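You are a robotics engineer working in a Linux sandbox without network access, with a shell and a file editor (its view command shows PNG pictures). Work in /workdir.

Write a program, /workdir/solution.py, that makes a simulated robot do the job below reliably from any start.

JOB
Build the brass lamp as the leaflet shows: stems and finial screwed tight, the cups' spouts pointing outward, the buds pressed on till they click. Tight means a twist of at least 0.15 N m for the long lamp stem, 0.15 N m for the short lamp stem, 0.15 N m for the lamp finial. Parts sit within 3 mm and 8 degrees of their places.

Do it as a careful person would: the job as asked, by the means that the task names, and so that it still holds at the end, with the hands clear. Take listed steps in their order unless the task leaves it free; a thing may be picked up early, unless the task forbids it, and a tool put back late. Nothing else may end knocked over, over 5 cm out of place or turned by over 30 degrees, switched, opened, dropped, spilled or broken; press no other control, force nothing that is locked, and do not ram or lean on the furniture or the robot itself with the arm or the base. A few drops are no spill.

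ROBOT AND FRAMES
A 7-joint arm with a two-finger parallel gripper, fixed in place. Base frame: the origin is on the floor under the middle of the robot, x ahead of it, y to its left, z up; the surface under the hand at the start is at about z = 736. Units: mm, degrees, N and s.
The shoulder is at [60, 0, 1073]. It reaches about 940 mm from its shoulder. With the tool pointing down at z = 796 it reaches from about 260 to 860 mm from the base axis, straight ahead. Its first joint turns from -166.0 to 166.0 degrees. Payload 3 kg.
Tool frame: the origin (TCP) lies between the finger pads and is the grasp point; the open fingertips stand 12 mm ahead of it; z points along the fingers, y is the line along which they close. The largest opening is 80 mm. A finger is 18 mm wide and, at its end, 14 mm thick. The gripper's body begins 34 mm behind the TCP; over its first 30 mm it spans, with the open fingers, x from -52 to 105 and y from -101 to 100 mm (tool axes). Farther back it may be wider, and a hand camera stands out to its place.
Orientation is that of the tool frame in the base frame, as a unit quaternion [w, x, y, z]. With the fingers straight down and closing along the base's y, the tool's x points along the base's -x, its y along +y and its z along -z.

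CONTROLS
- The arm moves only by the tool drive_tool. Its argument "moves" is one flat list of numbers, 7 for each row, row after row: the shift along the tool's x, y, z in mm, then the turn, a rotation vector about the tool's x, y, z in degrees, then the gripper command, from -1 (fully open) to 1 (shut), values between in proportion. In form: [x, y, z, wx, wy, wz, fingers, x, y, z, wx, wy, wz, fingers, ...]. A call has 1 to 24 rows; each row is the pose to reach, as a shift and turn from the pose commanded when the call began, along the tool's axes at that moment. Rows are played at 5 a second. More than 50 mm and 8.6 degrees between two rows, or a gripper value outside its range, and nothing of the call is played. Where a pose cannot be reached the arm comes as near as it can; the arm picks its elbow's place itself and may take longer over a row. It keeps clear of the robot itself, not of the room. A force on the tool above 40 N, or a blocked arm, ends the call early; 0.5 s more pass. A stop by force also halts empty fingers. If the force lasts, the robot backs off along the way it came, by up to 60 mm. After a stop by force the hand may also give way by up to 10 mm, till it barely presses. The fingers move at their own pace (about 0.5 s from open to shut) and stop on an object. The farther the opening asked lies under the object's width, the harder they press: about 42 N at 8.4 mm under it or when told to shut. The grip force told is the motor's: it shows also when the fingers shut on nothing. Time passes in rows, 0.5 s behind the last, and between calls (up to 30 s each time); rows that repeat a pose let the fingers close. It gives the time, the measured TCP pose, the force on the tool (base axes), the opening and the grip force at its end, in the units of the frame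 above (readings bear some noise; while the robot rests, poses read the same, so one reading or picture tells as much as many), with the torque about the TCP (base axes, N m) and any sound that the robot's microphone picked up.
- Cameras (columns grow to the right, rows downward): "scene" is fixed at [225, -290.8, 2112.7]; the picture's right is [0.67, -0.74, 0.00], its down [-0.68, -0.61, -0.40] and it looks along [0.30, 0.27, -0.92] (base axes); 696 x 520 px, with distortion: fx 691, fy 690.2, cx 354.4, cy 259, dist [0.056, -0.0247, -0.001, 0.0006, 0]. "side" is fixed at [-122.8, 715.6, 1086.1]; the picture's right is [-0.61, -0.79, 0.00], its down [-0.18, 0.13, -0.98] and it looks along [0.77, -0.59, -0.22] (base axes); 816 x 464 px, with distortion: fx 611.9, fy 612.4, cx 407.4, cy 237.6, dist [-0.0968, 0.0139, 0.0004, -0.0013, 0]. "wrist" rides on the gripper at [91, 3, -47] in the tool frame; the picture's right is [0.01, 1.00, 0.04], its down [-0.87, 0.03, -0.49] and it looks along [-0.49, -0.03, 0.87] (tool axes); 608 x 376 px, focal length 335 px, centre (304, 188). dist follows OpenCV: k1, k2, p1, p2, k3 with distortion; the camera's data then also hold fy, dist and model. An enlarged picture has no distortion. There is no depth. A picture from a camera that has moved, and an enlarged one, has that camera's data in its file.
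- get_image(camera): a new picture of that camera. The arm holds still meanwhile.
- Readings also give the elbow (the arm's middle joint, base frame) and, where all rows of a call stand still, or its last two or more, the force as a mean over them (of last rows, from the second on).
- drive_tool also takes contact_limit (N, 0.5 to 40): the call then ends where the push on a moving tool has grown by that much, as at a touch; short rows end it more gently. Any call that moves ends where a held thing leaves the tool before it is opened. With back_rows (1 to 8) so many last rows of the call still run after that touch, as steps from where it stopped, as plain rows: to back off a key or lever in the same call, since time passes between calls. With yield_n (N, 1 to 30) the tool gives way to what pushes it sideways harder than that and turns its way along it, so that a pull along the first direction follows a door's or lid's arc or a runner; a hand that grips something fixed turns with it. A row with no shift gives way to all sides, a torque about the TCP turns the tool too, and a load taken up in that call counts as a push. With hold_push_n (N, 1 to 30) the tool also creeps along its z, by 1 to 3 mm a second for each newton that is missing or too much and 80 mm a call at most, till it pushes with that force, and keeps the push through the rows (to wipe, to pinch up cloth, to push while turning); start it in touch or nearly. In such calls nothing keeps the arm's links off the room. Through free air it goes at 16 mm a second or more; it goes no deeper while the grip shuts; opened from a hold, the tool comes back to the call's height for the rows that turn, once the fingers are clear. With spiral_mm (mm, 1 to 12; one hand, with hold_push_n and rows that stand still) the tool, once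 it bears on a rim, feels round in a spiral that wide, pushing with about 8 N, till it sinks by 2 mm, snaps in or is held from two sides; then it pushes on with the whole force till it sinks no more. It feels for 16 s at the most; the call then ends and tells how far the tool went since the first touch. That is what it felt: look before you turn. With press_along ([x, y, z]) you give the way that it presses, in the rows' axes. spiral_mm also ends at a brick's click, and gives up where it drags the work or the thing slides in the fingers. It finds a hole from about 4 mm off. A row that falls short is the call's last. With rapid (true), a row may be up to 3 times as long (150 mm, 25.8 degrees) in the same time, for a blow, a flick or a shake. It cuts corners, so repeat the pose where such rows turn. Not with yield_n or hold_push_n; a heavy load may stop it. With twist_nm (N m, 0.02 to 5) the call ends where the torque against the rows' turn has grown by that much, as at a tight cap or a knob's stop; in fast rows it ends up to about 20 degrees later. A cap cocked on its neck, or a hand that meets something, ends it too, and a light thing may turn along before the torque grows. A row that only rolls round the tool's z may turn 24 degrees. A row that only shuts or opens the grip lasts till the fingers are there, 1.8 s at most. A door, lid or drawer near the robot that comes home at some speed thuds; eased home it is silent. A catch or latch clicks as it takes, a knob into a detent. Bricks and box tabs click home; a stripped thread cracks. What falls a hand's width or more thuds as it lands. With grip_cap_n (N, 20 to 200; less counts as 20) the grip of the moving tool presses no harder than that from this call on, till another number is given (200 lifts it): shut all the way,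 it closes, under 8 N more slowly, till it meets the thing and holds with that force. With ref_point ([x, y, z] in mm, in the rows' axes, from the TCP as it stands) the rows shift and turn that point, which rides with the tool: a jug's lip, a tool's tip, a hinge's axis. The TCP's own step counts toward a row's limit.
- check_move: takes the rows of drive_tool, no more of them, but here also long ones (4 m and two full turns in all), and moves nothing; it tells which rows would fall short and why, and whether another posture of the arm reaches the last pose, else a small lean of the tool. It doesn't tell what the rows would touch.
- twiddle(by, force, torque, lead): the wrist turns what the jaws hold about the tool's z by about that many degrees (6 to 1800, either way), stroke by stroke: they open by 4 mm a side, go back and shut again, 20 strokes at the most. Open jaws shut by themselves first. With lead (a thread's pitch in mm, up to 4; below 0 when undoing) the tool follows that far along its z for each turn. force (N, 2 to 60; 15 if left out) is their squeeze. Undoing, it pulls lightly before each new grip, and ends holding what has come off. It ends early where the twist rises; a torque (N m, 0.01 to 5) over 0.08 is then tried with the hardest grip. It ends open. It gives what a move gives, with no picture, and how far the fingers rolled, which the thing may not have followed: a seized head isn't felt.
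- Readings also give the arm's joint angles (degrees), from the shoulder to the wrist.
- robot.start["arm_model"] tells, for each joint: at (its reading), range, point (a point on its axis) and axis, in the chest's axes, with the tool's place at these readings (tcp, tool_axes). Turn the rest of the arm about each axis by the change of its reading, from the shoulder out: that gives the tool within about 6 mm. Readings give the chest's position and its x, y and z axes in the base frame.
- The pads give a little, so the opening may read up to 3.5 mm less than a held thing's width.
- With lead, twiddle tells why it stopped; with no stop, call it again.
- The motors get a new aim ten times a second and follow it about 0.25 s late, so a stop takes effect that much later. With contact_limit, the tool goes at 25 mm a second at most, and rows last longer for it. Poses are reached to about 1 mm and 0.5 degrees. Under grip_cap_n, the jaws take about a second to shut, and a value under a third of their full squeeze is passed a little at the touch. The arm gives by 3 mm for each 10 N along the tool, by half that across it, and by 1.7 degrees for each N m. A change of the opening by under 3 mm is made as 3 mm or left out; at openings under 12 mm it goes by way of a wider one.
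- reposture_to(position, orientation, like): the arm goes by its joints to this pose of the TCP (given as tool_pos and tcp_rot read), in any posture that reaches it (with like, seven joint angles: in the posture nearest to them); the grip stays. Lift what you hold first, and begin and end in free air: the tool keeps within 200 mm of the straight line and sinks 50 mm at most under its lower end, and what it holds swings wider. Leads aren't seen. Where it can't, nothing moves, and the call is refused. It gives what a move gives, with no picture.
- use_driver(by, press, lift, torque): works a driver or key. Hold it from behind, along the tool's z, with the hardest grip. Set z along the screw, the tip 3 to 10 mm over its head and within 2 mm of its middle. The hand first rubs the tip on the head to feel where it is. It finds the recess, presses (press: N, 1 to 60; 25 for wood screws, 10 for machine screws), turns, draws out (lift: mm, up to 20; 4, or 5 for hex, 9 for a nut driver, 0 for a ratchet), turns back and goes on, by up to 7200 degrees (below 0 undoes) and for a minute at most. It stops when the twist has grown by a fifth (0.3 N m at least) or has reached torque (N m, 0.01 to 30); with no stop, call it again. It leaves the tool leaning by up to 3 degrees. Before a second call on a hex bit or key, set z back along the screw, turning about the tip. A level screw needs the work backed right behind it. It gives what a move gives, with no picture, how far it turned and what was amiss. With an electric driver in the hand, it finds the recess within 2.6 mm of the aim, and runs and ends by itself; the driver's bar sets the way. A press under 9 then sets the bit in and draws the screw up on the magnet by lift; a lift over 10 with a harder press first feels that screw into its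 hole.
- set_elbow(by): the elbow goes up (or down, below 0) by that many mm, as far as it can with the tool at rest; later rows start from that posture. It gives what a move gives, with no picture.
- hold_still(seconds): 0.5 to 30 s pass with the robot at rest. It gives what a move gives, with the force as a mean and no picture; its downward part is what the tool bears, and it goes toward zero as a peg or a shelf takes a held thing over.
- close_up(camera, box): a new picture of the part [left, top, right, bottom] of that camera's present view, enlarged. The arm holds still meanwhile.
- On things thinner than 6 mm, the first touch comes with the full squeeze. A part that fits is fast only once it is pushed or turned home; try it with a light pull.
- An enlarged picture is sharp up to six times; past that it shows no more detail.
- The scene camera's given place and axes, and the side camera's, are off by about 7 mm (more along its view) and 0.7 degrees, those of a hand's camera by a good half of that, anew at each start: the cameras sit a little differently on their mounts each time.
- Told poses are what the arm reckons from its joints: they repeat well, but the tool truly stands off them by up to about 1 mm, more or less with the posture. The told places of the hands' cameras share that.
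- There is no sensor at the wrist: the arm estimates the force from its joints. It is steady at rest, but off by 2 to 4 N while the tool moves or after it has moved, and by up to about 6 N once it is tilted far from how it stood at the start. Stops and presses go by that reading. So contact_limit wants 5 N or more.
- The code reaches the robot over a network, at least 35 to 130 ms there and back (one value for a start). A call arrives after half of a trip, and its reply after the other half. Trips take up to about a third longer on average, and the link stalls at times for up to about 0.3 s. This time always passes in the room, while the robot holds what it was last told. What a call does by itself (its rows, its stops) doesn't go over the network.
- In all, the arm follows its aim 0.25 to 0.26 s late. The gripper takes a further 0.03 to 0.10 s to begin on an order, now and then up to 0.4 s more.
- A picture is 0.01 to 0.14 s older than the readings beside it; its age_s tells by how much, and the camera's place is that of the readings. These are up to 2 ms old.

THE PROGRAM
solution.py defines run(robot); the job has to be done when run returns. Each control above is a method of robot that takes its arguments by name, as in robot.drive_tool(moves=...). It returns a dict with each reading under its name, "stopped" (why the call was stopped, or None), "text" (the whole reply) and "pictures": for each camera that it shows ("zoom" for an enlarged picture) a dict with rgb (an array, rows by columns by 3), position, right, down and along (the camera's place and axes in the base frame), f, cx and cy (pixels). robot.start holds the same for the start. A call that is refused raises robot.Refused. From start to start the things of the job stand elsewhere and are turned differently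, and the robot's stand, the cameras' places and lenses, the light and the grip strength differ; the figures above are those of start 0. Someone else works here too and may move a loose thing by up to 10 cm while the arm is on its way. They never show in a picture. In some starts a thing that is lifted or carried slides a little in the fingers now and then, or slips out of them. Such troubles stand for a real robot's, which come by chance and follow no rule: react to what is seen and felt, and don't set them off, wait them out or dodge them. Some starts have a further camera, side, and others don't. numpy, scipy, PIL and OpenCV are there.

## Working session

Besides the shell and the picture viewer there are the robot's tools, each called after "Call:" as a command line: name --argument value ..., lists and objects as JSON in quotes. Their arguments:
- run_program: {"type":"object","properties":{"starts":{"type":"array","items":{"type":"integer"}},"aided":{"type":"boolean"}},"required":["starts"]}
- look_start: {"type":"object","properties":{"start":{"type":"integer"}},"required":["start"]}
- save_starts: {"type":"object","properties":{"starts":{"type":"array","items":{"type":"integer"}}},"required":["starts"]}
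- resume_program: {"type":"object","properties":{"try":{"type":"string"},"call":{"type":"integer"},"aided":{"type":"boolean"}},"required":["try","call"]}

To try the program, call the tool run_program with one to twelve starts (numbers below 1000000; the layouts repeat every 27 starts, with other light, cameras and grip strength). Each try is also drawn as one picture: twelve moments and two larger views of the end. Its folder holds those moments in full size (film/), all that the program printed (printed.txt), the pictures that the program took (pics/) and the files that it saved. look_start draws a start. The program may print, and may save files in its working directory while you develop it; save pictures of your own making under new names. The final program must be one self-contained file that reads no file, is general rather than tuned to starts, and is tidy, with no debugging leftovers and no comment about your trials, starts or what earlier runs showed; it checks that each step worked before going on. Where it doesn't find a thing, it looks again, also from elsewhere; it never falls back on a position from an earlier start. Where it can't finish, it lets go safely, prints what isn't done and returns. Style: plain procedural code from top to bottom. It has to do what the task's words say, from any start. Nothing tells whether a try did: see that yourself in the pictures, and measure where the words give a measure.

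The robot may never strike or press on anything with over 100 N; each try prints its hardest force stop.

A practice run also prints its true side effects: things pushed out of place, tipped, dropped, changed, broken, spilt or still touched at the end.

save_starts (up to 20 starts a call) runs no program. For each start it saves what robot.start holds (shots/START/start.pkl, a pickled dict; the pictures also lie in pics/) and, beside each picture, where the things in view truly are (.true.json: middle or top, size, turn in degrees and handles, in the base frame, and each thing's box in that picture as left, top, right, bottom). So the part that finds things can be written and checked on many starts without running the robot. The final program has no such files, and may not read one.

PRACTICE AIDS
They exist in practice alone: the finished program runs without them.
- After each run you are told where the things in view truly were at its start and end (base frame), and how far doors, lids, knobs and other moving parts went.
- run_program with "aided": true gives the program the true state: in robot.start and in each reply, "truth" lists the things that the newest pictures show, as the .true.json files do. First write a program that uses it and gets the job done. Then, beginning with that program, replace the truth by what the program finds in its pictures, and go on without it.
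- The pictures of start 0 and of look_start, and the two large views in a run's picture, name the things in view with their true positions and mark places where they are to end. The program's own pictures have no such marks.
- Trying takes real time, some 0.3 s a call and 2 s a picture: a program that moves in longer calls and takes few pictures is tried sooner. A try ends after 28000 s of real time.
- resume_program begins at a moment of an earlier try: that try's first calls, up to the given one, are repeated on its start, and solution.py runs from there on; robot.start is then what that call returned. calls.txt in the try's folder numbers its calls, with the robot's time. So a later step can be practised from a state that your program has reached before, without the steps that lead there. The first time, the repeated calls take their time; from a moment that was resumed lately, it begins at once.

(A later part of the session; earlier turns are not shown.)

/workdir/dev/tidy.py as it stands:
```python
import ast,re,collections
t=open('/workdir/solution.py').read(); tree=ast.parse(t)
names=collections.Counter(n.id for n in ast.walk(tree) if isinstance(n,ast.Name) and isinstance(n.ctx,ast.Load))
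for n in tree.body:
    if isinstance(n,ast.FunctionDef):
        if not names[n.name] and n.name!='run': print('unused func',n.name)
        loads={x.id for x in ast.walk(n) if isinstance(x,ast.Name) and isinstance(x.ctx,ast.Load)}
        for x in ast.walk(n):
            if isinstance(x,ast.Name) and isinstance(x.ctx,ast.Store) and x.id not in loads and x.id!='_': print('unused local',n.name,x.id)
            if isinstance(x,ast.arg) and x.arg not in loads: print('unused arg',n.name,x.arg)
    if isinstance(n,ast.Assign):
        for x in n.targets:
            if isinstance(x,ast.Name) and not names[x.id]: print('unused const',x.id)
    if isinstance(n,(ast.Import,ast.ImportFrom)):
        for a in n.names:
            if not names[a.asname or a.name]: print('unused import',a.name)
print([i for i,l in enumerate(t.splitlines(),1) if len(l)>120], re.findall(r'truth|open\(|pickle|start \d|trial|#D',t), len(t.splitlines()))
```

Call:
run_program --starts '[198,199,200,201,202,203,204,205,206,207,208,209]'

```text
start 198: the program ran to its end; ended at 1634 s after 879 calls; force stops 0; side effects: none; picture: runs/036_start198/film.png
truly, at the start (base frame, mm): lamp foot middle [494.0, 315.0, 777.0], turned -90.0 degrees; round drip dish middle [765.0, 297.0, 760.0], turned 126.0 degrees; five-armed lamp branch middle [413.0, 693.0, 767.0], turned -98.0 degrees; five-lipped oil bowl middle [917.0, 161.0, 760.0], turned 167.0 degrees; spouted oil cup middle [655.0, 159.0, 759.0], turned 118.0 degrees; spouted oil cup middle [712.0, 62.0, 759.0], turned -144.0 degrees; spouted oil cup middle [695.0, -19.0, 757.0], turned -6.0 degrees; spouted oil cup middle [558.0, 173.0, 759.0], turned 86.0 degrees; spouted oil cup middle [782.0, 4.0, 751.0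], turned -4.0 degrees; long lamp stem middle [438.0, 440.0, 759.0], turned 94.0 degrees; short lamp stem middle [427.0, 541.0, 764.0], turned -19.0 degrees; lamp finial middle [574.0, 645.0, 766.0], turned 171.0 degrees; lamp bud middle [633.0, 260.0, 759.0], turned 153.0 degrees; lamp bud middle [837.0, 133.0, 759.0], turned 94.0 degrees; lamp bud middle [744.0, 197.0, 763.0], turned 126.0 degrees; lamp bud middle [781.0, 115.0, 759.0], turned 133.0 degrees
truly, at the end (base frame, mm): lamp foot middle [493.0, 314.0, 777.0], turned -90.0 degrees; round drip dish middle [493.0, 314.0, 792.0], turned 134.0 degrees; five-armed lamp branch middle [492.0, 307.0, 874.0], turned 164.0 degrees; five-lipped oil bowl middle [493.0, 314.0, 932.0], turned 21.0 degrees; spouted oil cup middle [473.0, 239.0, 877.0], turned -105.0 degrees; spouted oil cup middle [417.0, 310.0, 877.0], turned -177.0 degrees; spouted oil cup middle [467.0, 386.0, 877.0], turned 110.0 degrees; spouted oil cup middle [555.0, 361.0, 877.0], turned 38.0 degrees; spouted oil cup middle [558.0, 271.0, 877.0], turned -32.0 degrees; long lamp stem middle [493.0, 314.0, 845.0], turned -177.0 degrees; short lamp stem middle [493.0, 314.0, 915.0], turned -98.0 degrees; lamp finial middle [493.0, 314.0, 968.0], turned 120.0 degrees; lamp bud middle [474.0, 244.0, 892.0], turned -124.0 degrees; lamp bud middle [469.0, 381.0, 892.0], turned -36.0 degrees; lamp bud middle [422.0, 311.0, 892.0], turned 16.0 degrees; lamp bud middle [550.0, 358.0, 892.0], turned 26.0 degrees
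The lamp is built.

start 199: the program ran to its end; ended at 2247 s after 1297 calls; force stops 0; side effects: none; picture: runs/036_start199/film.png
truly, at the start (base frame, mm): lamp foot middle [690.0, -19.0, 767.0], turned 88.0 degrees; round drip dish middle [754.0, -214.0, 749.0], turned 87.0 degrees; five-armed lamp branch middle [713.0, 318.0, 756.0], turned 2.0 degrees; five-lipped oil bowl middle [786.0, -429.0, 749.0], turned -82.0 degrees; spouted oil cup middle [489.0, -253.0, 741.0], turned -31.0 degrees; spouted oil cup middle [608.0, -385.0, 749.0], turned 54.0 degrees; spouted oil cup middle [571.0, -463.0, 741.0], turned -27.0 degrees; spouted oil cup middle [604.0, -194.0, 749.0], turned -52.0 degrees; spouted oil cup middle [336.0, -278.0, 741.0], turned -137.0 degrees; long lamp stem middle [545.0, 154.0, 757.0], turned 72.0 degrees; short lamp stem middle [622.0, 142.0, 778.0], turned 174.0 degrees; lamp finial middle [772.0, 113.0, 755.0], turned 27.0 degrees; lamp bud middle [711.0, -345.0, 749.0], turned 122.0 degrees; lamp bud middle [639.0, -266.0, 749.0], turned 47.0 degrees; lamp bud middle [546.0, -172.0, 749.0], turned 92.0 degrees; lamp bud middle [544.0, -136.0, 749.0], turned 114.0 degrees
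truly, at the end (base frame, mm): lamp foot middle [687.0, -22.0, 767.0], turned 87.0 degrees; round drip dish middle [687.0, -21.0, 781.0], turned 102.0 degrees; five-armed lamp branch middle [681.0, -19.0, 863.0], turned 56.0 degrees; five-lipped oil bowl middle [687.0, -22.0, 921.0], turned 127.0 degrees; spouted oil cup middle [713.0, -95.0, 867.0], turned -69.0 degrees; spouted oil cup middle [626.0, -70.0, 867.0], turned -142.0 degrees; spouted oil cup middle [709.0, 51.0, 867.0], turned 74.0 degrees; spouted oil cup middle [623.0, 20.0, 867.0], turned 146.0 degrees; spouted oil cup middle [764.0, -21.0, 867.0], turned 3.0 degrees; long lamp stem middle [687.0, -22.0, 834.0], turned 118.0 degrees; short lamp stem middle [687.0, -22.0, 905.0], turned 80.0 degrees; lamp finial middle [687.0, -22.0, 957.0], turned 156.0 degrees; lamp bud middle [707.0, 46.0, 881.0], turned 59.0 degrees; lamp bud middle [628.0, 18.0, 881.0], turned -44.0 degrees; lamp bud middle [711.0, -91.0, 881.0], turned 90.0 degrees; lamp bud middle [759.0, -21.0, 881.0], turned 50.0 degrees
Trying again: the fingers missed the dish
Trying again: the branch left the fingers
Trying again: the cup left the fingers
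Trying again: the bud left the fingers
Trying again: the bud left the fingers
The lamp is built.

start 200: the program ran to its end; ended at 1995 s after 1123 calls; force stops 0; side effects: none; picture: runs/036_start200/film.png
truly, at the start (base frame, mm): lamp foot middle [494.0, 427.0, 766.0], turned 127.0 degrees; round drip dish middle [715.0, 347.0, 749.0], turned 127.0 degrees; five-armed lamp branch middle [333.0, 759.0, 756.0], turned 148.0 degrees; five-lipped oil bowl middle [797.0, 239.0, 749.0], turned 127.0 degrees; spouted oil cup middle [582.0, 176.0, 748.0], turned 23.0 degrees; spouted oil cup middle [675.0, 189.0, 748.0], turned -31.0 degrees; spouted oil cup middle [566.0, 28.0, 740.0], turned 76.0 degrees; spouted oil cup middle [584.0, 279.0, 748.0], turned -103.0 degrees; spouted oil cup middle [759.0, 49.0, 740.0], turned -106.0 degrees; long lamp stem middle [273.0, 478.0, 748.0], turned 132.0 degrees; short lamp stem middle [432.0, 527.0, 752.0], turned -122.0 degrees; lamp finial middle [576.0, 521.0, 747.0], turned 87.0 degrees; lamp bud middle [742.0, 139.0, 749.0], turned -43.0 degrees; lamp bud middle [760.0, 186.0, 749.0], turned -166.0 degrees; lamp bud middle [817.0, 178.0, 749.0], turned -43.0 degrees; lamp bud middle [900.0, 176.0, 741.0], turned 41.0 degrees
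truly, at the end (base frame, mm): lamp foot middle [496.0, 426.0, 766.0], turned 118.0 degrees; round drip dish middle [497.0, 426.0, 781.0], turned 122.0 degrees; five-armed lamp branch middle [501.0, 431.0, 863.0], turned -46.0 degrees; five-lipped oil bowl middle [496.0, 425.0, 921.0], turned 26.0 degrees; spouted oil cup middle [552.0, 479.0, 866.0], turned 44.0 degrees; spouted oil cup middle [420.0, 415.0, 866.0], turned -172.0 degrees; spouted oil cup middle [463.0, 495.0, 866.0], turned 116.0 degrees; spouted oil cup middle [564.0, 390.0, 866.0], turned -28.0 degrees; spouted oil cup middle [483.0, 350.0, 866.0], turned -100.0 degrees; long lamp stem middle [496.0, 426.0, 834.0], turned -165.0 degrees; short lamp stem middle [496.0, 426.0, 904.0], turned 68.0 degrees; lamp finial middle [496.0, 426.0, 957.0], turned -68.0 degrees; lamp bud middle [465.0, 491.0, 881.0], turned 54.0 degrees; lamp bud middle [560.0, 392.0, 881.0], turned -14.0 degrees; lamp bud middle [425.0, 416.0, 881.0], turned 31.0 degrees; lamp bud middle [548.0, 476.0, 881.0], turned 113.0 degrees
Trying again: the short stem left the fingers
Trying again: the fingers missed the cup
Trying again: the bud left the fingers
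Trying again: the bud left the fingers
The lamp is built.

start 201: the program ran to its end; ended at 1449 s after 735 calls; force stops 0; side effects: none; picture: runs/036_start201/film.png
truly, at the start (base frame, mm): lamp foot middle [326.0, 627.0, 774.0], turned 160.0 degrees; round drip dish middle [558.0, 614.0, 756.0], turned 147.0 degrees; five-armed lamp branch middle [61.0, 818.0, 764.0], turned -53.0 degrees; five-lipped oil bowl middle [744.0, 538.0, 757.0], turned 72.0 degrees; spouted oil cup middle [459.0, 404.0, 756.0], turned -175.0 degrees; spouted oil cup middle [544.0, 353.0, 756.0], turned 172.0 degrees; spouted oil cup middle [559.0, 245.0, 748.0], turned 157.0 degrees; spouted oil cup middle [457.0, 508.0, 756.0], turned -6.0 degrees; spouted oil cup middle [660.0, 293.0, 748.0], turned -104.0 degrees; long lamp stem middle [153.0, 553.0, 755.0], turned 172.0 degrees; short lamp stem middle [189.0, 694.0, 785.0], turned -148.0 degrees; lamp finial middle [408.0, 761.0, 755.0], turned -118.0 degrees; lamp bud middle [643.0, 450.0, 756.0], turned -98.0 degrees; lamp bud middle [533.0, 541.0, 759.0], turned 147.0 degrees; lamp bud middle [575.0, 513.0, 759.0], turned 147.0 degrees; lamp bud middle [617.0, 486.0, 759.0], turned 147.0 degrees
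truly, at the end (base frame, mm): lamp foot middle [325.0, 623.0, 774.0], turned 149.0 degrees; round drip dish middle [325.0, 623.0, 788.0], turned 103.0 degrees; five-armed lamp branch middle [319.0, 619.0, 871.0], turned 125.0 degrees; five-lipped oil bowl middle [324.0, 622.0, 929.0], turned -163.0 degrees; spouted oil cup middle [347.0, 549.0, 874.0], turned -73.0 degrees; spouted oil cup middle [263.0, 670.0, 874.0], turned 143.0 degrees; spouted oil cup middle [349.0, 696.0, 874.0], turned 71.0 degrees; spouted oil cup middle [261.0, 578.0, 874.0], turned -144.0 degrees; spouted oil cup middle [402.0, 621.0, 874.0], turned -1.0 degrees; long lamp stem middle [325.0, 623.0, 841.0], turned 21.0 degrees; short lamp stem middle [325.0, 623.0, 912.0], turned 102.0 degrees; lamp finial middle [325.0, 623.0, 964.0], turned -50.0 degrees; lamp bud middle [348.0, 691.0, 889.0], turned 81.0 degrees; lamp bud middle [266.0, 581.0, 889.0], turned 23.0 degrees; lamp bud middle [397.0, 621.0, 889.0], turned -142.0 degrees; lamp bud middle [346.0, 554.0, 889.0], turned -139.0 degrees
The lamp is built.

start 202: the program ran to its end; ended at 1851 s after 993 calls; force stops 0; side effects: none; picture: runs/036_start202/film.png
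truly, at the start (base frame, mm): lamp foot middle [564.0, 390.0, 774.0], turned 132.0 degrees; round drip dish middle [783.0, 311.0, 756.0], turned 127.0 degrees; five-armed lamp branch middle [360.0, 705.0, 763.0], turned -176.0 degrees; five-lipped oil bowl middle [917.0, 195.0, 757.0], turned 139.0 degrees; spouted oil cup middle [494.0, 109.0, 748.0], turned 115.0 degrees; spouted oil cup middle [740.0, -49.0, 748.0], turned -48.0 degrees; spouted oil cup middle [687.0, 67.0, 756.0], turned 30.0 degrees; spouted oil cup middle [688.0, 205.0, 756.0], turned 130.0 degrees; spouted oil cup middle [566.0, 16.0, 748.0], turned -63.0 degrees; long lamp stem middle [374.0, 419.0, 756.0], turned 154.0 degrees; short lamp stem middle [468.0, 532.0, 785.0], turned 14.0 degrees; lamp finial middle [685.0, 453.0, 754.0], turned 64.0 degrees; lamp bud middle [705.0, 291.0, 759.0], turned 127.0 degrees; lamp bud middle [618.0, 235.0, 756.0], turned 13.0 degrees; lamp bud middle [582.0, 292.0, 748.0], turned -52.0 degrees; lamp bud middle [796.0, 172.0, 759.0], turned 127.0 degrees
truly, at the end (base frame, mm): lamp foot middle [540.0, 443.0, 774.0], turned 128.0 degrees; round drip dish middle [540.0, 443.0, 788.0], turned 127.0 degrees; five-armed lamp branch middle [533.0, 442.0, 870.0], turned 98.0 degrees; five-lipped oil bowl middle [540.0, 443.0, 928.0], turned 26.0 degrees; spouted oil cup middle [608.0, 407.0, 874.0], turned -28.0 degrees; spouted oil cup middle [463.0, 432.0, 874.0], turned -172.0 degrees; spouted oil cup middle [595.0, 497.0, 874.0], turned 43.0 degrees; spouted oil cup middle [506.0, 512.0, 874.0], turned 116.0 degrees; spouted oil cup middle [526.0, 366.0, 874.0], turned -100.0 degrees; long lamp stem middle [540.0, 443.0, 841.0], turned -161.0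 degrees; short lamp stem middle [540.0, 443.0, 911.0], turned -93.0 degrees; lamp finial middle [540.0, 443.0, 964.0], turned -61.0 degrees; lamp bud middle [468.0, 433.0, 888.0], turned 0.0 degrees; lamp bud middle [592.0, 493.0, 888.0], turned 27.0 degrees; lamp bud middle [603.0, 409.0, 888.0], turned -9.0 degrees; lamp bud middle [527.0, 372.0, 888.0], turned -163.0 degrees
Trying again: the foot isn't where it was seen
Trying again: the branch left the fingers
Trying again: the cup left the fingers
The lamp is built.

start 203: the program ran to its end; ended at 1731 s after 892 calls; force stops 0; side effects: none; picture: runs/036_start203/film.png
truly, at the start (base frame, mm): lamp foot middle [211.0, 625.0, 768.0], turned 164.0 degrees; round drip dish middle [424.0, 698.0, 751.0], turned 166.0 degrees; five-armed lamp branch middle [-121.0, 796.0, 758.0], turned -159.0 degrees; five-lipped oil bowl middle [604.0, 702.0, 751.0], turned 31.0 degrees; spouted oil cup middle [350.0, 513.0, 750.0], turned -59.0 degrees; spouted oil cup middle [591.0, 415.0, 744.0], turned -12.0 degrees; spouted oil cup middle [521.0, 456.0, 750.0], turned -91.0 degrees; spouted oil cup middle [371.0, 583.0, 750.0], turned 174.0 degrees; spouted oil cup middle [634.0, 517.0, 742.0], turned 178.0 degrees; long lamp stem middle [70.0, 542.0, 750.0], turned 99.0 degrees; short lamp stem middle [-42.0, 694.0, 756.0], turned 176.0 degrees; lamp finial middle [72.0, 778.0, 757.0], turned 20.0 degrees; lamp bud middle [376.0, 633.0, 754.0], turned 166.0 degrees; lamp bud middle [433.0, 578.0, 751.0], turned 29.0 degrees; lamp bud middle [303.0, 557.0, 743.0], turned -98.0 degrees; lamp bud middle [558.0, 633.0, 751.0], turned 19.0 degrees
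truly, at the end (base frame, mm): lamp foot middle [176.0, 645.0, 768.0], turned 166.0 degrees; round drip dish middle [176.0, 646.0, 783.0], turned 73.0 degrees; five-armed lamp branch middle [170.0, 647.0, 865.0], turned 63.0 degrees; five-lipped oil bowl middle [176.0, 644.0, 923.0], turned -11.0 degrees; spouted oil cup middle [122.0, 589.0, 868.0], turned -137.0 degrees; spouted oil cup middle [189.0, 721.0, 868.0], turned 81.0 degrees; spouted oil cup middle [211.0, 576.0, 868.0], turned -63.0 degrees; spouted oil cup middle [107.0, 679.0, 868.0], turned 153.0 degrees; spouted oil cup middle [253.0, 656.0, 868.0], turned 9.0 degrees; long lamp stem middle [176.0, 645.0, 836.0], turned -119.0 degrees; short lamp stem middle [176.0, 645.0, 906.0], turned -36.0 degrees; lamp finial middle [176.0, 645.0, 959.0], turned -127.0 degrees; lamp bud middle [125.0, 593.0, 883.0], turned 41.0 degrees; lamp bud middle [187.0, 715.0, 883.0], turned 63.0 degrees; lamp bud middle [112.0, 677.0, 883.0], turned -51.0 degrees; lamp bud middle [247.0, 655.0, 883.0], turned 170.0 degrees
Trying again: the foot isn't where it was seen
Trying again: the bowl left the fingers
The lamp is built.

start 204: the program ran to its end; ended at 1630 s after 865 calls; force stops 0; side effects: none; picture: runs/036_start204/film.png
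truly, at the start (base frame, mm): lamp foot middle [561.0, 116.0, 779.0], turned -21.0 degrees; round drip dish middle [761.0, 8.0, 762.0], turned 105.0 degrees; five-armed lamp branch middle [528.0, 535.0, 769.0], turned -32.0 degrees; five-lipped oil bowl middle [805.0, -167.0, 762.0], turned 76.0 degrees; spouted oil cup middle [463.0, -88.0, 753.0], turned 5.0 degrees; spouted oil cup middle [567.0, -154.0, 761.0], turned -20.0 degrees; spouted oil cup middle [648.0, -83.0, 761.0], turned 14.0 degrees; spouted oil cup middle [620.0, -11.0, 761.0], turned -3.0 degrees; spouted oil cup middle [695.0, -278.0, 753.0], turned 161.0 degrees; long lamp stem middle [443.0, 304.0, 769.0], turned -78.0 degrees; short lamp stem middle [501.0, 371.0, 766.0], turned 152.0 degrees; lamp finial middle [725.0, 193.0, 760.0], turned -19.0 degrees; lamp bud middle [680.0, 19.0, 765.0], turned 105.0 degrees; lamp bud middle [705.0, -167.0, 762.0], turned -28.0 degrees; lamp bud middle [729.0, -206.0, 762.0], turned -69.0 degrees; lamp bud middle [719.0, -126.0, 765.0], turned 105.0 degrees
truly, at the end (base frame, mm): lamp foot middle [560.0, 114.0, 779.0], turned -33.0 degrees; round drip dish middle [561.0, 114.0, 794.0], turned 67.0 degrees; five-armed lamp branch middle [564.0, 107.0, 876.0], turned -146.0 degrees; five-lipped oil bowl middle [561.0, 114.0, 934.0], turned 0.0 degrees; spouted oil cup middle [563.0, 190.0, 879.0], turned 89.0 degrees; spouted oil cup middle [604.0, 49.0, 879.0], turned -55.0 degrees; spouted oil cup middle [635.0, 135.0, 879.0], turned 16.0 degrees; spouted oil cup middle [513.0, 53.0, 879.0], turned -128.0 degrees; spouted oil cup middle [488.0, 140.0, 879.0], turned 160.0 degrees; long lamp stem middle [560.0, 114.0, 847.0], turned -118.0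 degrees; short lamp stem middle [560.0, 114.0, 917.0], turned 88.0 degrees; lamp finial middle [560.0, 114.0, 969.0], turned 125.0 degrees; lamp bud middle [493.0, 138.0, 894.0], turned -19.0 degrees; lamp bud middle [563.0, 185.0, 894.0], turned 98.0 degrees; lamp bud middle [601.0, 53.0, 894.0], turned -70.0 degrees; lamp bud middle [516.0, 56.0, 894.0], turned -156.0 degrees
The lamp is built.

start 205: the program ran to its end; ended at 1459 s after 729 calls; force stops 0; side effects: none; picture: runs/036_start205/film.png
truly, at the start (base frame, mm): lamp foot middle [609.0, 83.0, 777.0], turned 96.0 degrees; round drip dish middle [768.0, -98.0, 760.0], turned 93.0 degrees; five-armed lamp branch middle [674.0, 426.0, 767.0], turned -137.0 degrees; five-lipped oil bowl middle [827.0, -283.0, 760.0], turned -144.0 degrees; spouted oil cup middle [393.0, -158.0, 751.0], turned -150.0 degrees; spouted oil cup middle [628.0, -343.0, 751.0], turned -82.0 degrees; spouted oil cup middle [609.0, -257.0, 759.0], turned -168.0 degrees; spouted oil cup middle [577.0, -187.0, 759.0], turned -177.0 degrees; spouted oil cup middle [445.0, -275.0, 751.0], turned -51.0 degrees; long lamp stem middle [440.0, 231.0, 759.0], turned 24.0 degrees; short lamp stem middle [626.0, 297.0, 788.0], turned 3.0 degrees; lamp finial middle [702.0, 227.0, 758.0], turned 39.0 degrees; lamp bud middle [595.0, -39.0, 760.0], turned -76.0 degrees; lamp bud middle [711.0, -284.0, 760.0], turned -138.0 degrees; lamp bud middle [539.0, -57.0, 760.0], turned -171.0 degrees; lamp bud middle [662.0, -219.0, 760.0], turned 16.0 degrees
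truly, at the end (base frame, mm): lamp foot middle [609.0, 81.0, 777.0], turned 97.0 degrees; round drip dish middle [609.0, 82.0, 792.0], turned 107.0 degrees; five-armed lamp branch middle [604.0, 76.0, 874.0], turned 136.0 degrees; five-lipped oil bowl middle [609.0, 81.0, 932.0], turned 135.0 degrees; spouted oil cup middle [620.0, 157.0, 877.0], turned 82.0 degrees; spouted oil cup middle [540.0, 115.0, 877.0], turned 154.0 degrees; spouted oil cup middle [645.0, 12.0, 877.0], turned -61.0 degrees; spouted oil cup middle [555.0, 26.0, 877.0], turned -134.0 degrees; spouted oil cup middle [684.0, 94.0, 877.0], turned 10.0 degrees; long lamp stem middle [609.0, 81.0, 845.0], turned -93.0 degrees; short lamp stem middle [609.0, 81.0, 915.0], turned -113.0 degrees; lamp finial middle [609.0, 81.0, 968.0], turned -102.0 degrees; lamp bud middle [642.0, 18.0, 892.0], turned -76.0 degrees; lamp bud middle [619.0, 152.0, 892.0], turned 89.0 degrees; lamp bud middle [544.0, 113.0, 892.0], turned -135.0 degrees; lamp bud middle [680.0, 94.0, 892.0], turned 25.0 degrees
The lamp is built.

start 206: the program ran to its end; ended at 1480 s after 744 calls; force stops 0; side effects: none; picture: runs/036_start206/film.png
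truly, at the start (base frame, mm): lamp foot middle [541.0, 21.0, 766.0], turned 97.0 degrees; round drip dish middle [770.0, -170.0, 748.0], turned 100.0 degrees; five-armed lamp branch middle [597.0, 372.0, 756.0], turned -179.0 degrees; five-lipped oil bowl middle [784.0, -370.0, 749.0], turned -96.0 degrees; spouted oil cup middle [471.0, -245.0, 740.0], turned 89.0 degrees; spouted oil cup middle [625.0, -390.0, 748.0], turned -83.0 degrees; spouted oil cup middle [430.0, -343.0, 740.0], turned 134.0 degrees; spouted oil cup middle [590.0, -214.0, 748.0], turned -148.0 degrees; spouted oil cup middle [614.0, -462.0, 740.0], turned 146.0 degrees; long lamp stem middle [429.0, 143.0, 748.0], turned 113.0 degrees; short lamp stem middle [601.0, 190.0, 777.0], turned -1.0 degrees; lamp finial middle [763.0, -19.0, 746.0], turned 117.0 degrees; lamp bud middle [676.0, -355.0, 748.0], turned 171.0 degrees; lamp bud middle [664.0, -266.0, 748.0], turned -90.0 degrees; lamp bud middle [774.0, -297.0, 748.0], turned -50.0 degrees; lamp bud middle [717.0, -300.0, 751.0], turned 100.0 degrees
truly, at the end (base frame, mm): lamp foot middle [537.0, 18.0, 766.0], turned 72.0 degrees; round drip dish middle [537.0, 18.0, 780.0], turned 41.0 degrees; five-armed lamp branch middle [532.0, 21.0, 863.0], turned 60.0 degrees; five-lipped oil bowl middle [537.0, 18.0, 921.0], turned -154.0 degrees; spouted oil cup middle [554.0, 93.0, 866.0], turned 78.0 degrees; spouted oil cup middle [471.0, 57.0, 866.0], turned 150.0 degrees; spouted oil cup middle [614.0, 25.0, 866.0], turned 6.0 degrees; spouted oil cup middle [568.0, -53.0, 866.0], turned -66.0 degrees; spouted oil cup middle [480.0, -33.0, 866.0], turned -138.0 degrees; long lamp stem middle [537.0, 18.0, 833.0], turned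 130.0 degrees; short lamp stem middle [537.0, 18.0, 904.0], turned -125.0 degrees; lamp finial middle [537.0, 18.0, 956.0], turned 63.0 degrees; lamp bud middle [553.0, 88.0, 881.0], turned 100.0 degrees; lamp bud middle [484.0, -30.0, 881.0], turned -155.0 degrees; lamp bud middle [567.0, -48.0, 881.0], turned 88.0 degrees; lamp bud middle [475.0, 54.0, 881.0], turned -15.0 degrees
The lamp is built.

start 207: the program ran to its end; ended at 1840 s after 1040 calls; force stops 0; side effects: none; picture: runs/036_start207/film.png
truly, at the start (base frame, mm): lamp foot middle [585.0, 42.0, 773.0], turned -168.0 degrees; round drip dish middle [727.0, -143.0, 755.0], turned 90.0 degrees; five-armed lamp branch middle [640.0, 439.0, 763.0], turned 53.0 degrees; five-lipped oil bowl middle [766.0, -303.0, 756.0], turned -38.0 degrees; spouted oil cup middle [514.0, -148.0, 755.0], turned 77.0 degrees; spouted oil cup middle [561.0, -237.0, 755.0], turned 156.0 degrees; spouted oil cup middle [500.0, -250.0, 755.0], turned 135.0 degrees; spouted oil cup middle [389.0, -114.0, 747.0], turned 132.0 degrees; spouted oil cup middle [583.0, -399.0, 747.0], turned -125.0 degrees; long lamp stem middle [458.0, 278.0, 755.0], turned -94.0 degrees; short lamp stem middle [616.0, 264.0, 760.0], turned 46.0 degrees; lamp finial middle [744.0, 209.0, 761.0], turned -71.0 degrees; lamp bud middle [574.0, -112.0, 755.0], turned 60.0 degrees; lamp bud middle [658.0, -319.0, 755.0], turned 2.0 degrees; lamp bud middle [491.0, -51.0, 747.0], turned 103.0 degrees; lamp bud middle [651.0, -261.0, 758.0], turned 90.0 degrees
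truly, at the end (base frame, mm): lamp foot middle [583.0, 41.0, 773.0], turned -170.0 degrees; round drip dish middle [583.0, 42.0, 787.0], turned 72.0 degrees; five-armed lamp branch middle [584.0, 48.0, 870.0], turned -11.0 degrees; five-lipped oil bowl middle [583.0, 41.0, 928.0], turned -154.0 degrees; spouted oil cup middle [659.0, 51.0, 873.0], turned 8.0 degrees; spouted oil cup middle [527.0, -11.0, 873.0], turned -137.0 degrees; spouted oil cup middle [616.0, -28.0, 873.0], turned -65.0 degrees; spouted oil cup middle [597.0, 117.0, 873.0], turned 78.0 degrees; spouted oil cup middle [515.0, 78.0, 873.0], turned 151.0 degrees; long lamp stem middle [583.0, 41.0, 840.0], turned 67.0 degrees; short lamp stem middle [583.0, 41.0, 911.0], turned 157.0 degrees; lamp finial middle [583.0, 41.0, 963.0], turned -156.0 degrees; lamp bud middle [531.0, -8.0, 887.0], turned -124.0 degrees; lamp bud middle [614.0, -23.0, 887.0], turned 63.0 degrees; lamp bud middle [654.0, 51.0, 887.0], turned 85.0 degrees; lamp bud middle [520.0, 76.0, 887.0], turned -20.0 degrees
Trying again: the long stem left the fingers
Trying again: the bud left the fingers
The lamp is built.

start 208: the program ran to its end; ended at 1823 s after 994 calls; force stops 0; side effects: none; picture: runs/036_start208/film.png
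truly, at the start (base frame, mm): lamp foot middle [531.0, 319.0, 763.0], turned -120.0 degrees; round drip dish middle [785.0, 234.0, 746.0], turned 123.0 degrees; five-armed lamp branch middle [466.0, 703.0, 753.0], turned 39.0 degrees; five-lipped oil bowl middle [926.0, 91.0, 746.0], turned 38.0 degrees; spouted oil cup middle [608.0, 125.0, 745.0], turned -50.0 degrees; spouted oil cup middle [662.0, 52.0, 745.0], turned 78.0 degrees; spouted oil cup middle [674.0, -60.0, 741.0], turned 162.0 degrees; spouted oil cup middle [639.0, 191.0, 745.0], turned 103.0 degrees; spouted oil cup middle [755.0, -11.0, 745.0], turned 152.0 degrees; long lamp stem middle [367.0, 343.0, 745.0], turned -80.0 degrees; short lamp stem middle [485.0, 504.0, 774.0], turned 86.0 degrees; lamp finial middle [607.0, 576.0, 752.0], turned -115.0 degrees; lamp bud middle [591.0, 186.0, 746.0], turned -2.0 degrees; lamp bud middle [751.0, 81.0, 746.0], turned -146.0 degrees; lamp bud middle [857.0, 63.0, 746.0], turned -176.0 degrees; lamp bud middle [663.0, 255.0, 738.0], turned 128.0 degrees
truly, at the end (base frame, mm): lamp foot middle [529.0, 317.0, 763.0], turned -128.0 degrees; round drip dish middle [530.0, 317.0, 778.0], turned 73.0 degrees; five-armed lamp branch middle [535.0, 312.0, 860.0], turned -124.0 degrees; five-lipped oil bowl middle [529.0, 316.0, 918.0], turned -125.0 degrees; spouted oil cup middle [452.0, 314.0, 863.0], turned -178.0 degrees; spouted oil cup middle [503.0, 389.0, 863.0], turned 109.0 degrees; spouted oil cup middle [590.0, 363.0, 863.0], turned 38.0 degrees; spouted oil cup middle [593.0, 273.0, 863.0], turned -35.0 degrees; spouted oil cup middle [508.0, 243.0, 863.0], turned -107.0 degrees; long lamp stem middle [529.0, 317.0, 831.0], turned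 -8.0 degrees; short lamp stem middle [529.0, 317.0, 901.0], turned -29.0 degrees; lamp finial middle [529.0, 317.0, 954.0], turned 103.0 degrees; lamp bud middle [509.0, 247.0, 878.0], turned -124.0 degrees; lamp bud middle [457.0, 314.0, 878.0], turned 167.0 degrees; lamp bud middle [589.0, 276.0, 878.0], turned 166.0 degrees; lamp bud middle [586.0, 360.0, 878.0], turned -43.0 degrees
Trying again: the cup left the fingers
Trying again: the cup left the fingers
The lamp is built.

start 209: the program ran to its end; ended at 1735 s after 945 calls; force stops 0; side effects: none; picture: runs/036_start209/film.png
truly, at the start (base frame, mm): lamp foot middle [527.0, 431.0, 771.0], turned 131.0 degrees; round drip dish middle [731.0, 354.0, 754.0], turned 127.0 degrees; five-armed lamp branch middle [350.0, 768.0, 761.0], turned -49.0 degrees; five-lipped oil bowl middle [877.0, 263.0, 754.0], turned -145.0 degrees; spouted oil cup middle [540.0, 222.0, 753.0], turned -128.0 degrees; spouted oil cup middle [608.0, 2.0, 745.0], turned -47.0 degrees; spouted oil cup middle [705.0, 14.0, 745.0], turned 165.0 degrees; spouted oil cup middle [624.0, 246.0, 753.0], turned 40.0 degrees; spouted oil cup middle [701.0, 193.0, 753.0], turned 116.0 degrees; long lamp stem middle [313.0, 511.0, 761.0], turned -168.0 degrees; short lamp stem middle [382.0, 558.0, 782.0], turned 13.0 degrees; lamp finial middle [662.0, 529.0, 752.0], turned -56.0 degrees; lamp bud middle [652.0, 334.0, 757.0], turned 127.0 degrees; lamp bud middle [518.0, 321.0, 746.0], turned -141.0 degrees; lamp bud middle [774.0, 158.0, 754.0], turned -109.0 degrees; lamp bud middle [599.0, 341.0, 754.0], turned -154.0 degrees
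truly, at the end (base frame, mm): lamp foot middle [523.0, 427.0, 771.0], turned 121.0 degrees; round drip dish middle [523.0, 428.0, 786.0], turned 159.0 degrees; five-armed lamp branch middle [516.0, 426.0, 868.0], turned 100.0 degrees; five-lipped oil bowl middle [523.0, 428.0, 926.0], turned 104.0 degrees; spouted oil cup middle [592.0, 394.0, 871.0], turned -25.0 degrees; spouted oil cup middle [447.0, 414.0, 871.0], turned -171.0 degrees; spouted oil cup middle [512.0, 351.0, 871.0], turned -98.0 degrees; spouted oil cup middle [487.0, 496.0, 871.0], turned 117.0 degrees; spouted oil cup middle [576.0, 484.0, 871.0], turned 47.0 degrees; long lamp stem middle [523.0, 427.0, 839.0], turned -172.0 degrees; short lamp stem middle [523.0, 427.0, 909.0], turned -88.0 degrees; lamp finial middle [523.0, 427.0, 962.0], turned -72.0 degrees; lamp bud middle [452.0, 415.0, 886.0], turned 11.0 degrees; lamp bud middle [513.0, 356.0, 886.0], turned 34.0 degrees; lamp bud middle [489.0, 491.0, 886.0], turned -61.0 degrees; lamp bud middle [588.0, 396.0, 886.0], turned -9.0 degrees
Trying again: the bowl isn't where it was
The lamp is built.
```

```bash
cd /workdir && python3 - <<'E'
import cv2,numpy as np
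ims=[]
for s in range(198,210):
    im=cv2.imread(f'runs/036_start{s}/film.png')[600:,640:]
    im=cv2.resize(im,(480,300)); cv2.putText(im,str(s),(5,22),0,0.7,(255,255,255),2); ims.append(im)
cv2.imwrite('dev/m.png',np.vstack([np.hstack(ims[i:i+3]) for i in range(0,12,3)]))
import glob,os
ims=[]
for s in range(198,210):
    f=sorted(glob.glob(f'runs/036_start{s}/pics/*.png'),key=lambda f:int(os.path.basename(f).split('_')[0]))[-2]
    im=cv2.imread(f)[:,104:504].copy(); cv2.putText(im,str(s),(5,22),0,0.7,(255,255,255),2); ims.append(im)
cv2.imwrite('dev/m.png',np.vstack([np.hstack(ims[i:i+4]) for i in range(0,12,4)]))
E
```

```text
(no output)
```

View /workdir/dev/m.png

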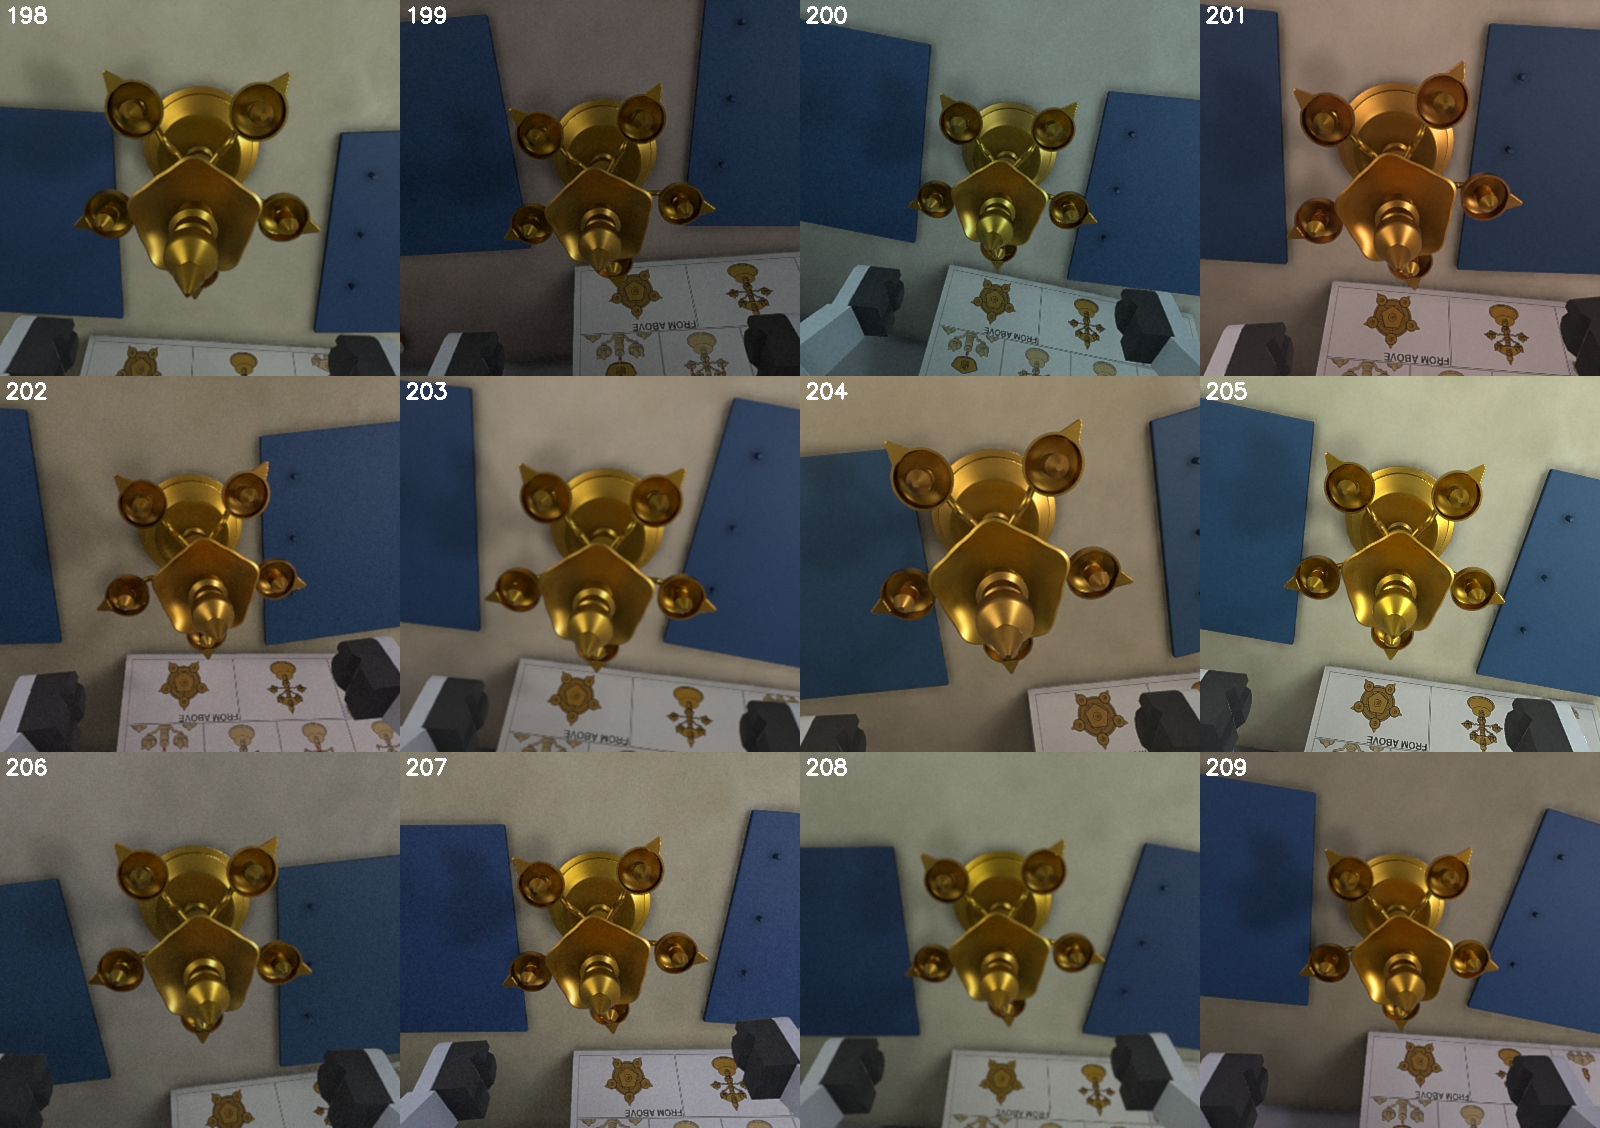

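```bash
cd /workdir && cmp solution.py dev/final_v4.py && echo same && wc -l solution.py && python3 dev/tidy.py
```

```text
same
1976 solution.py
[] [] 1976
```

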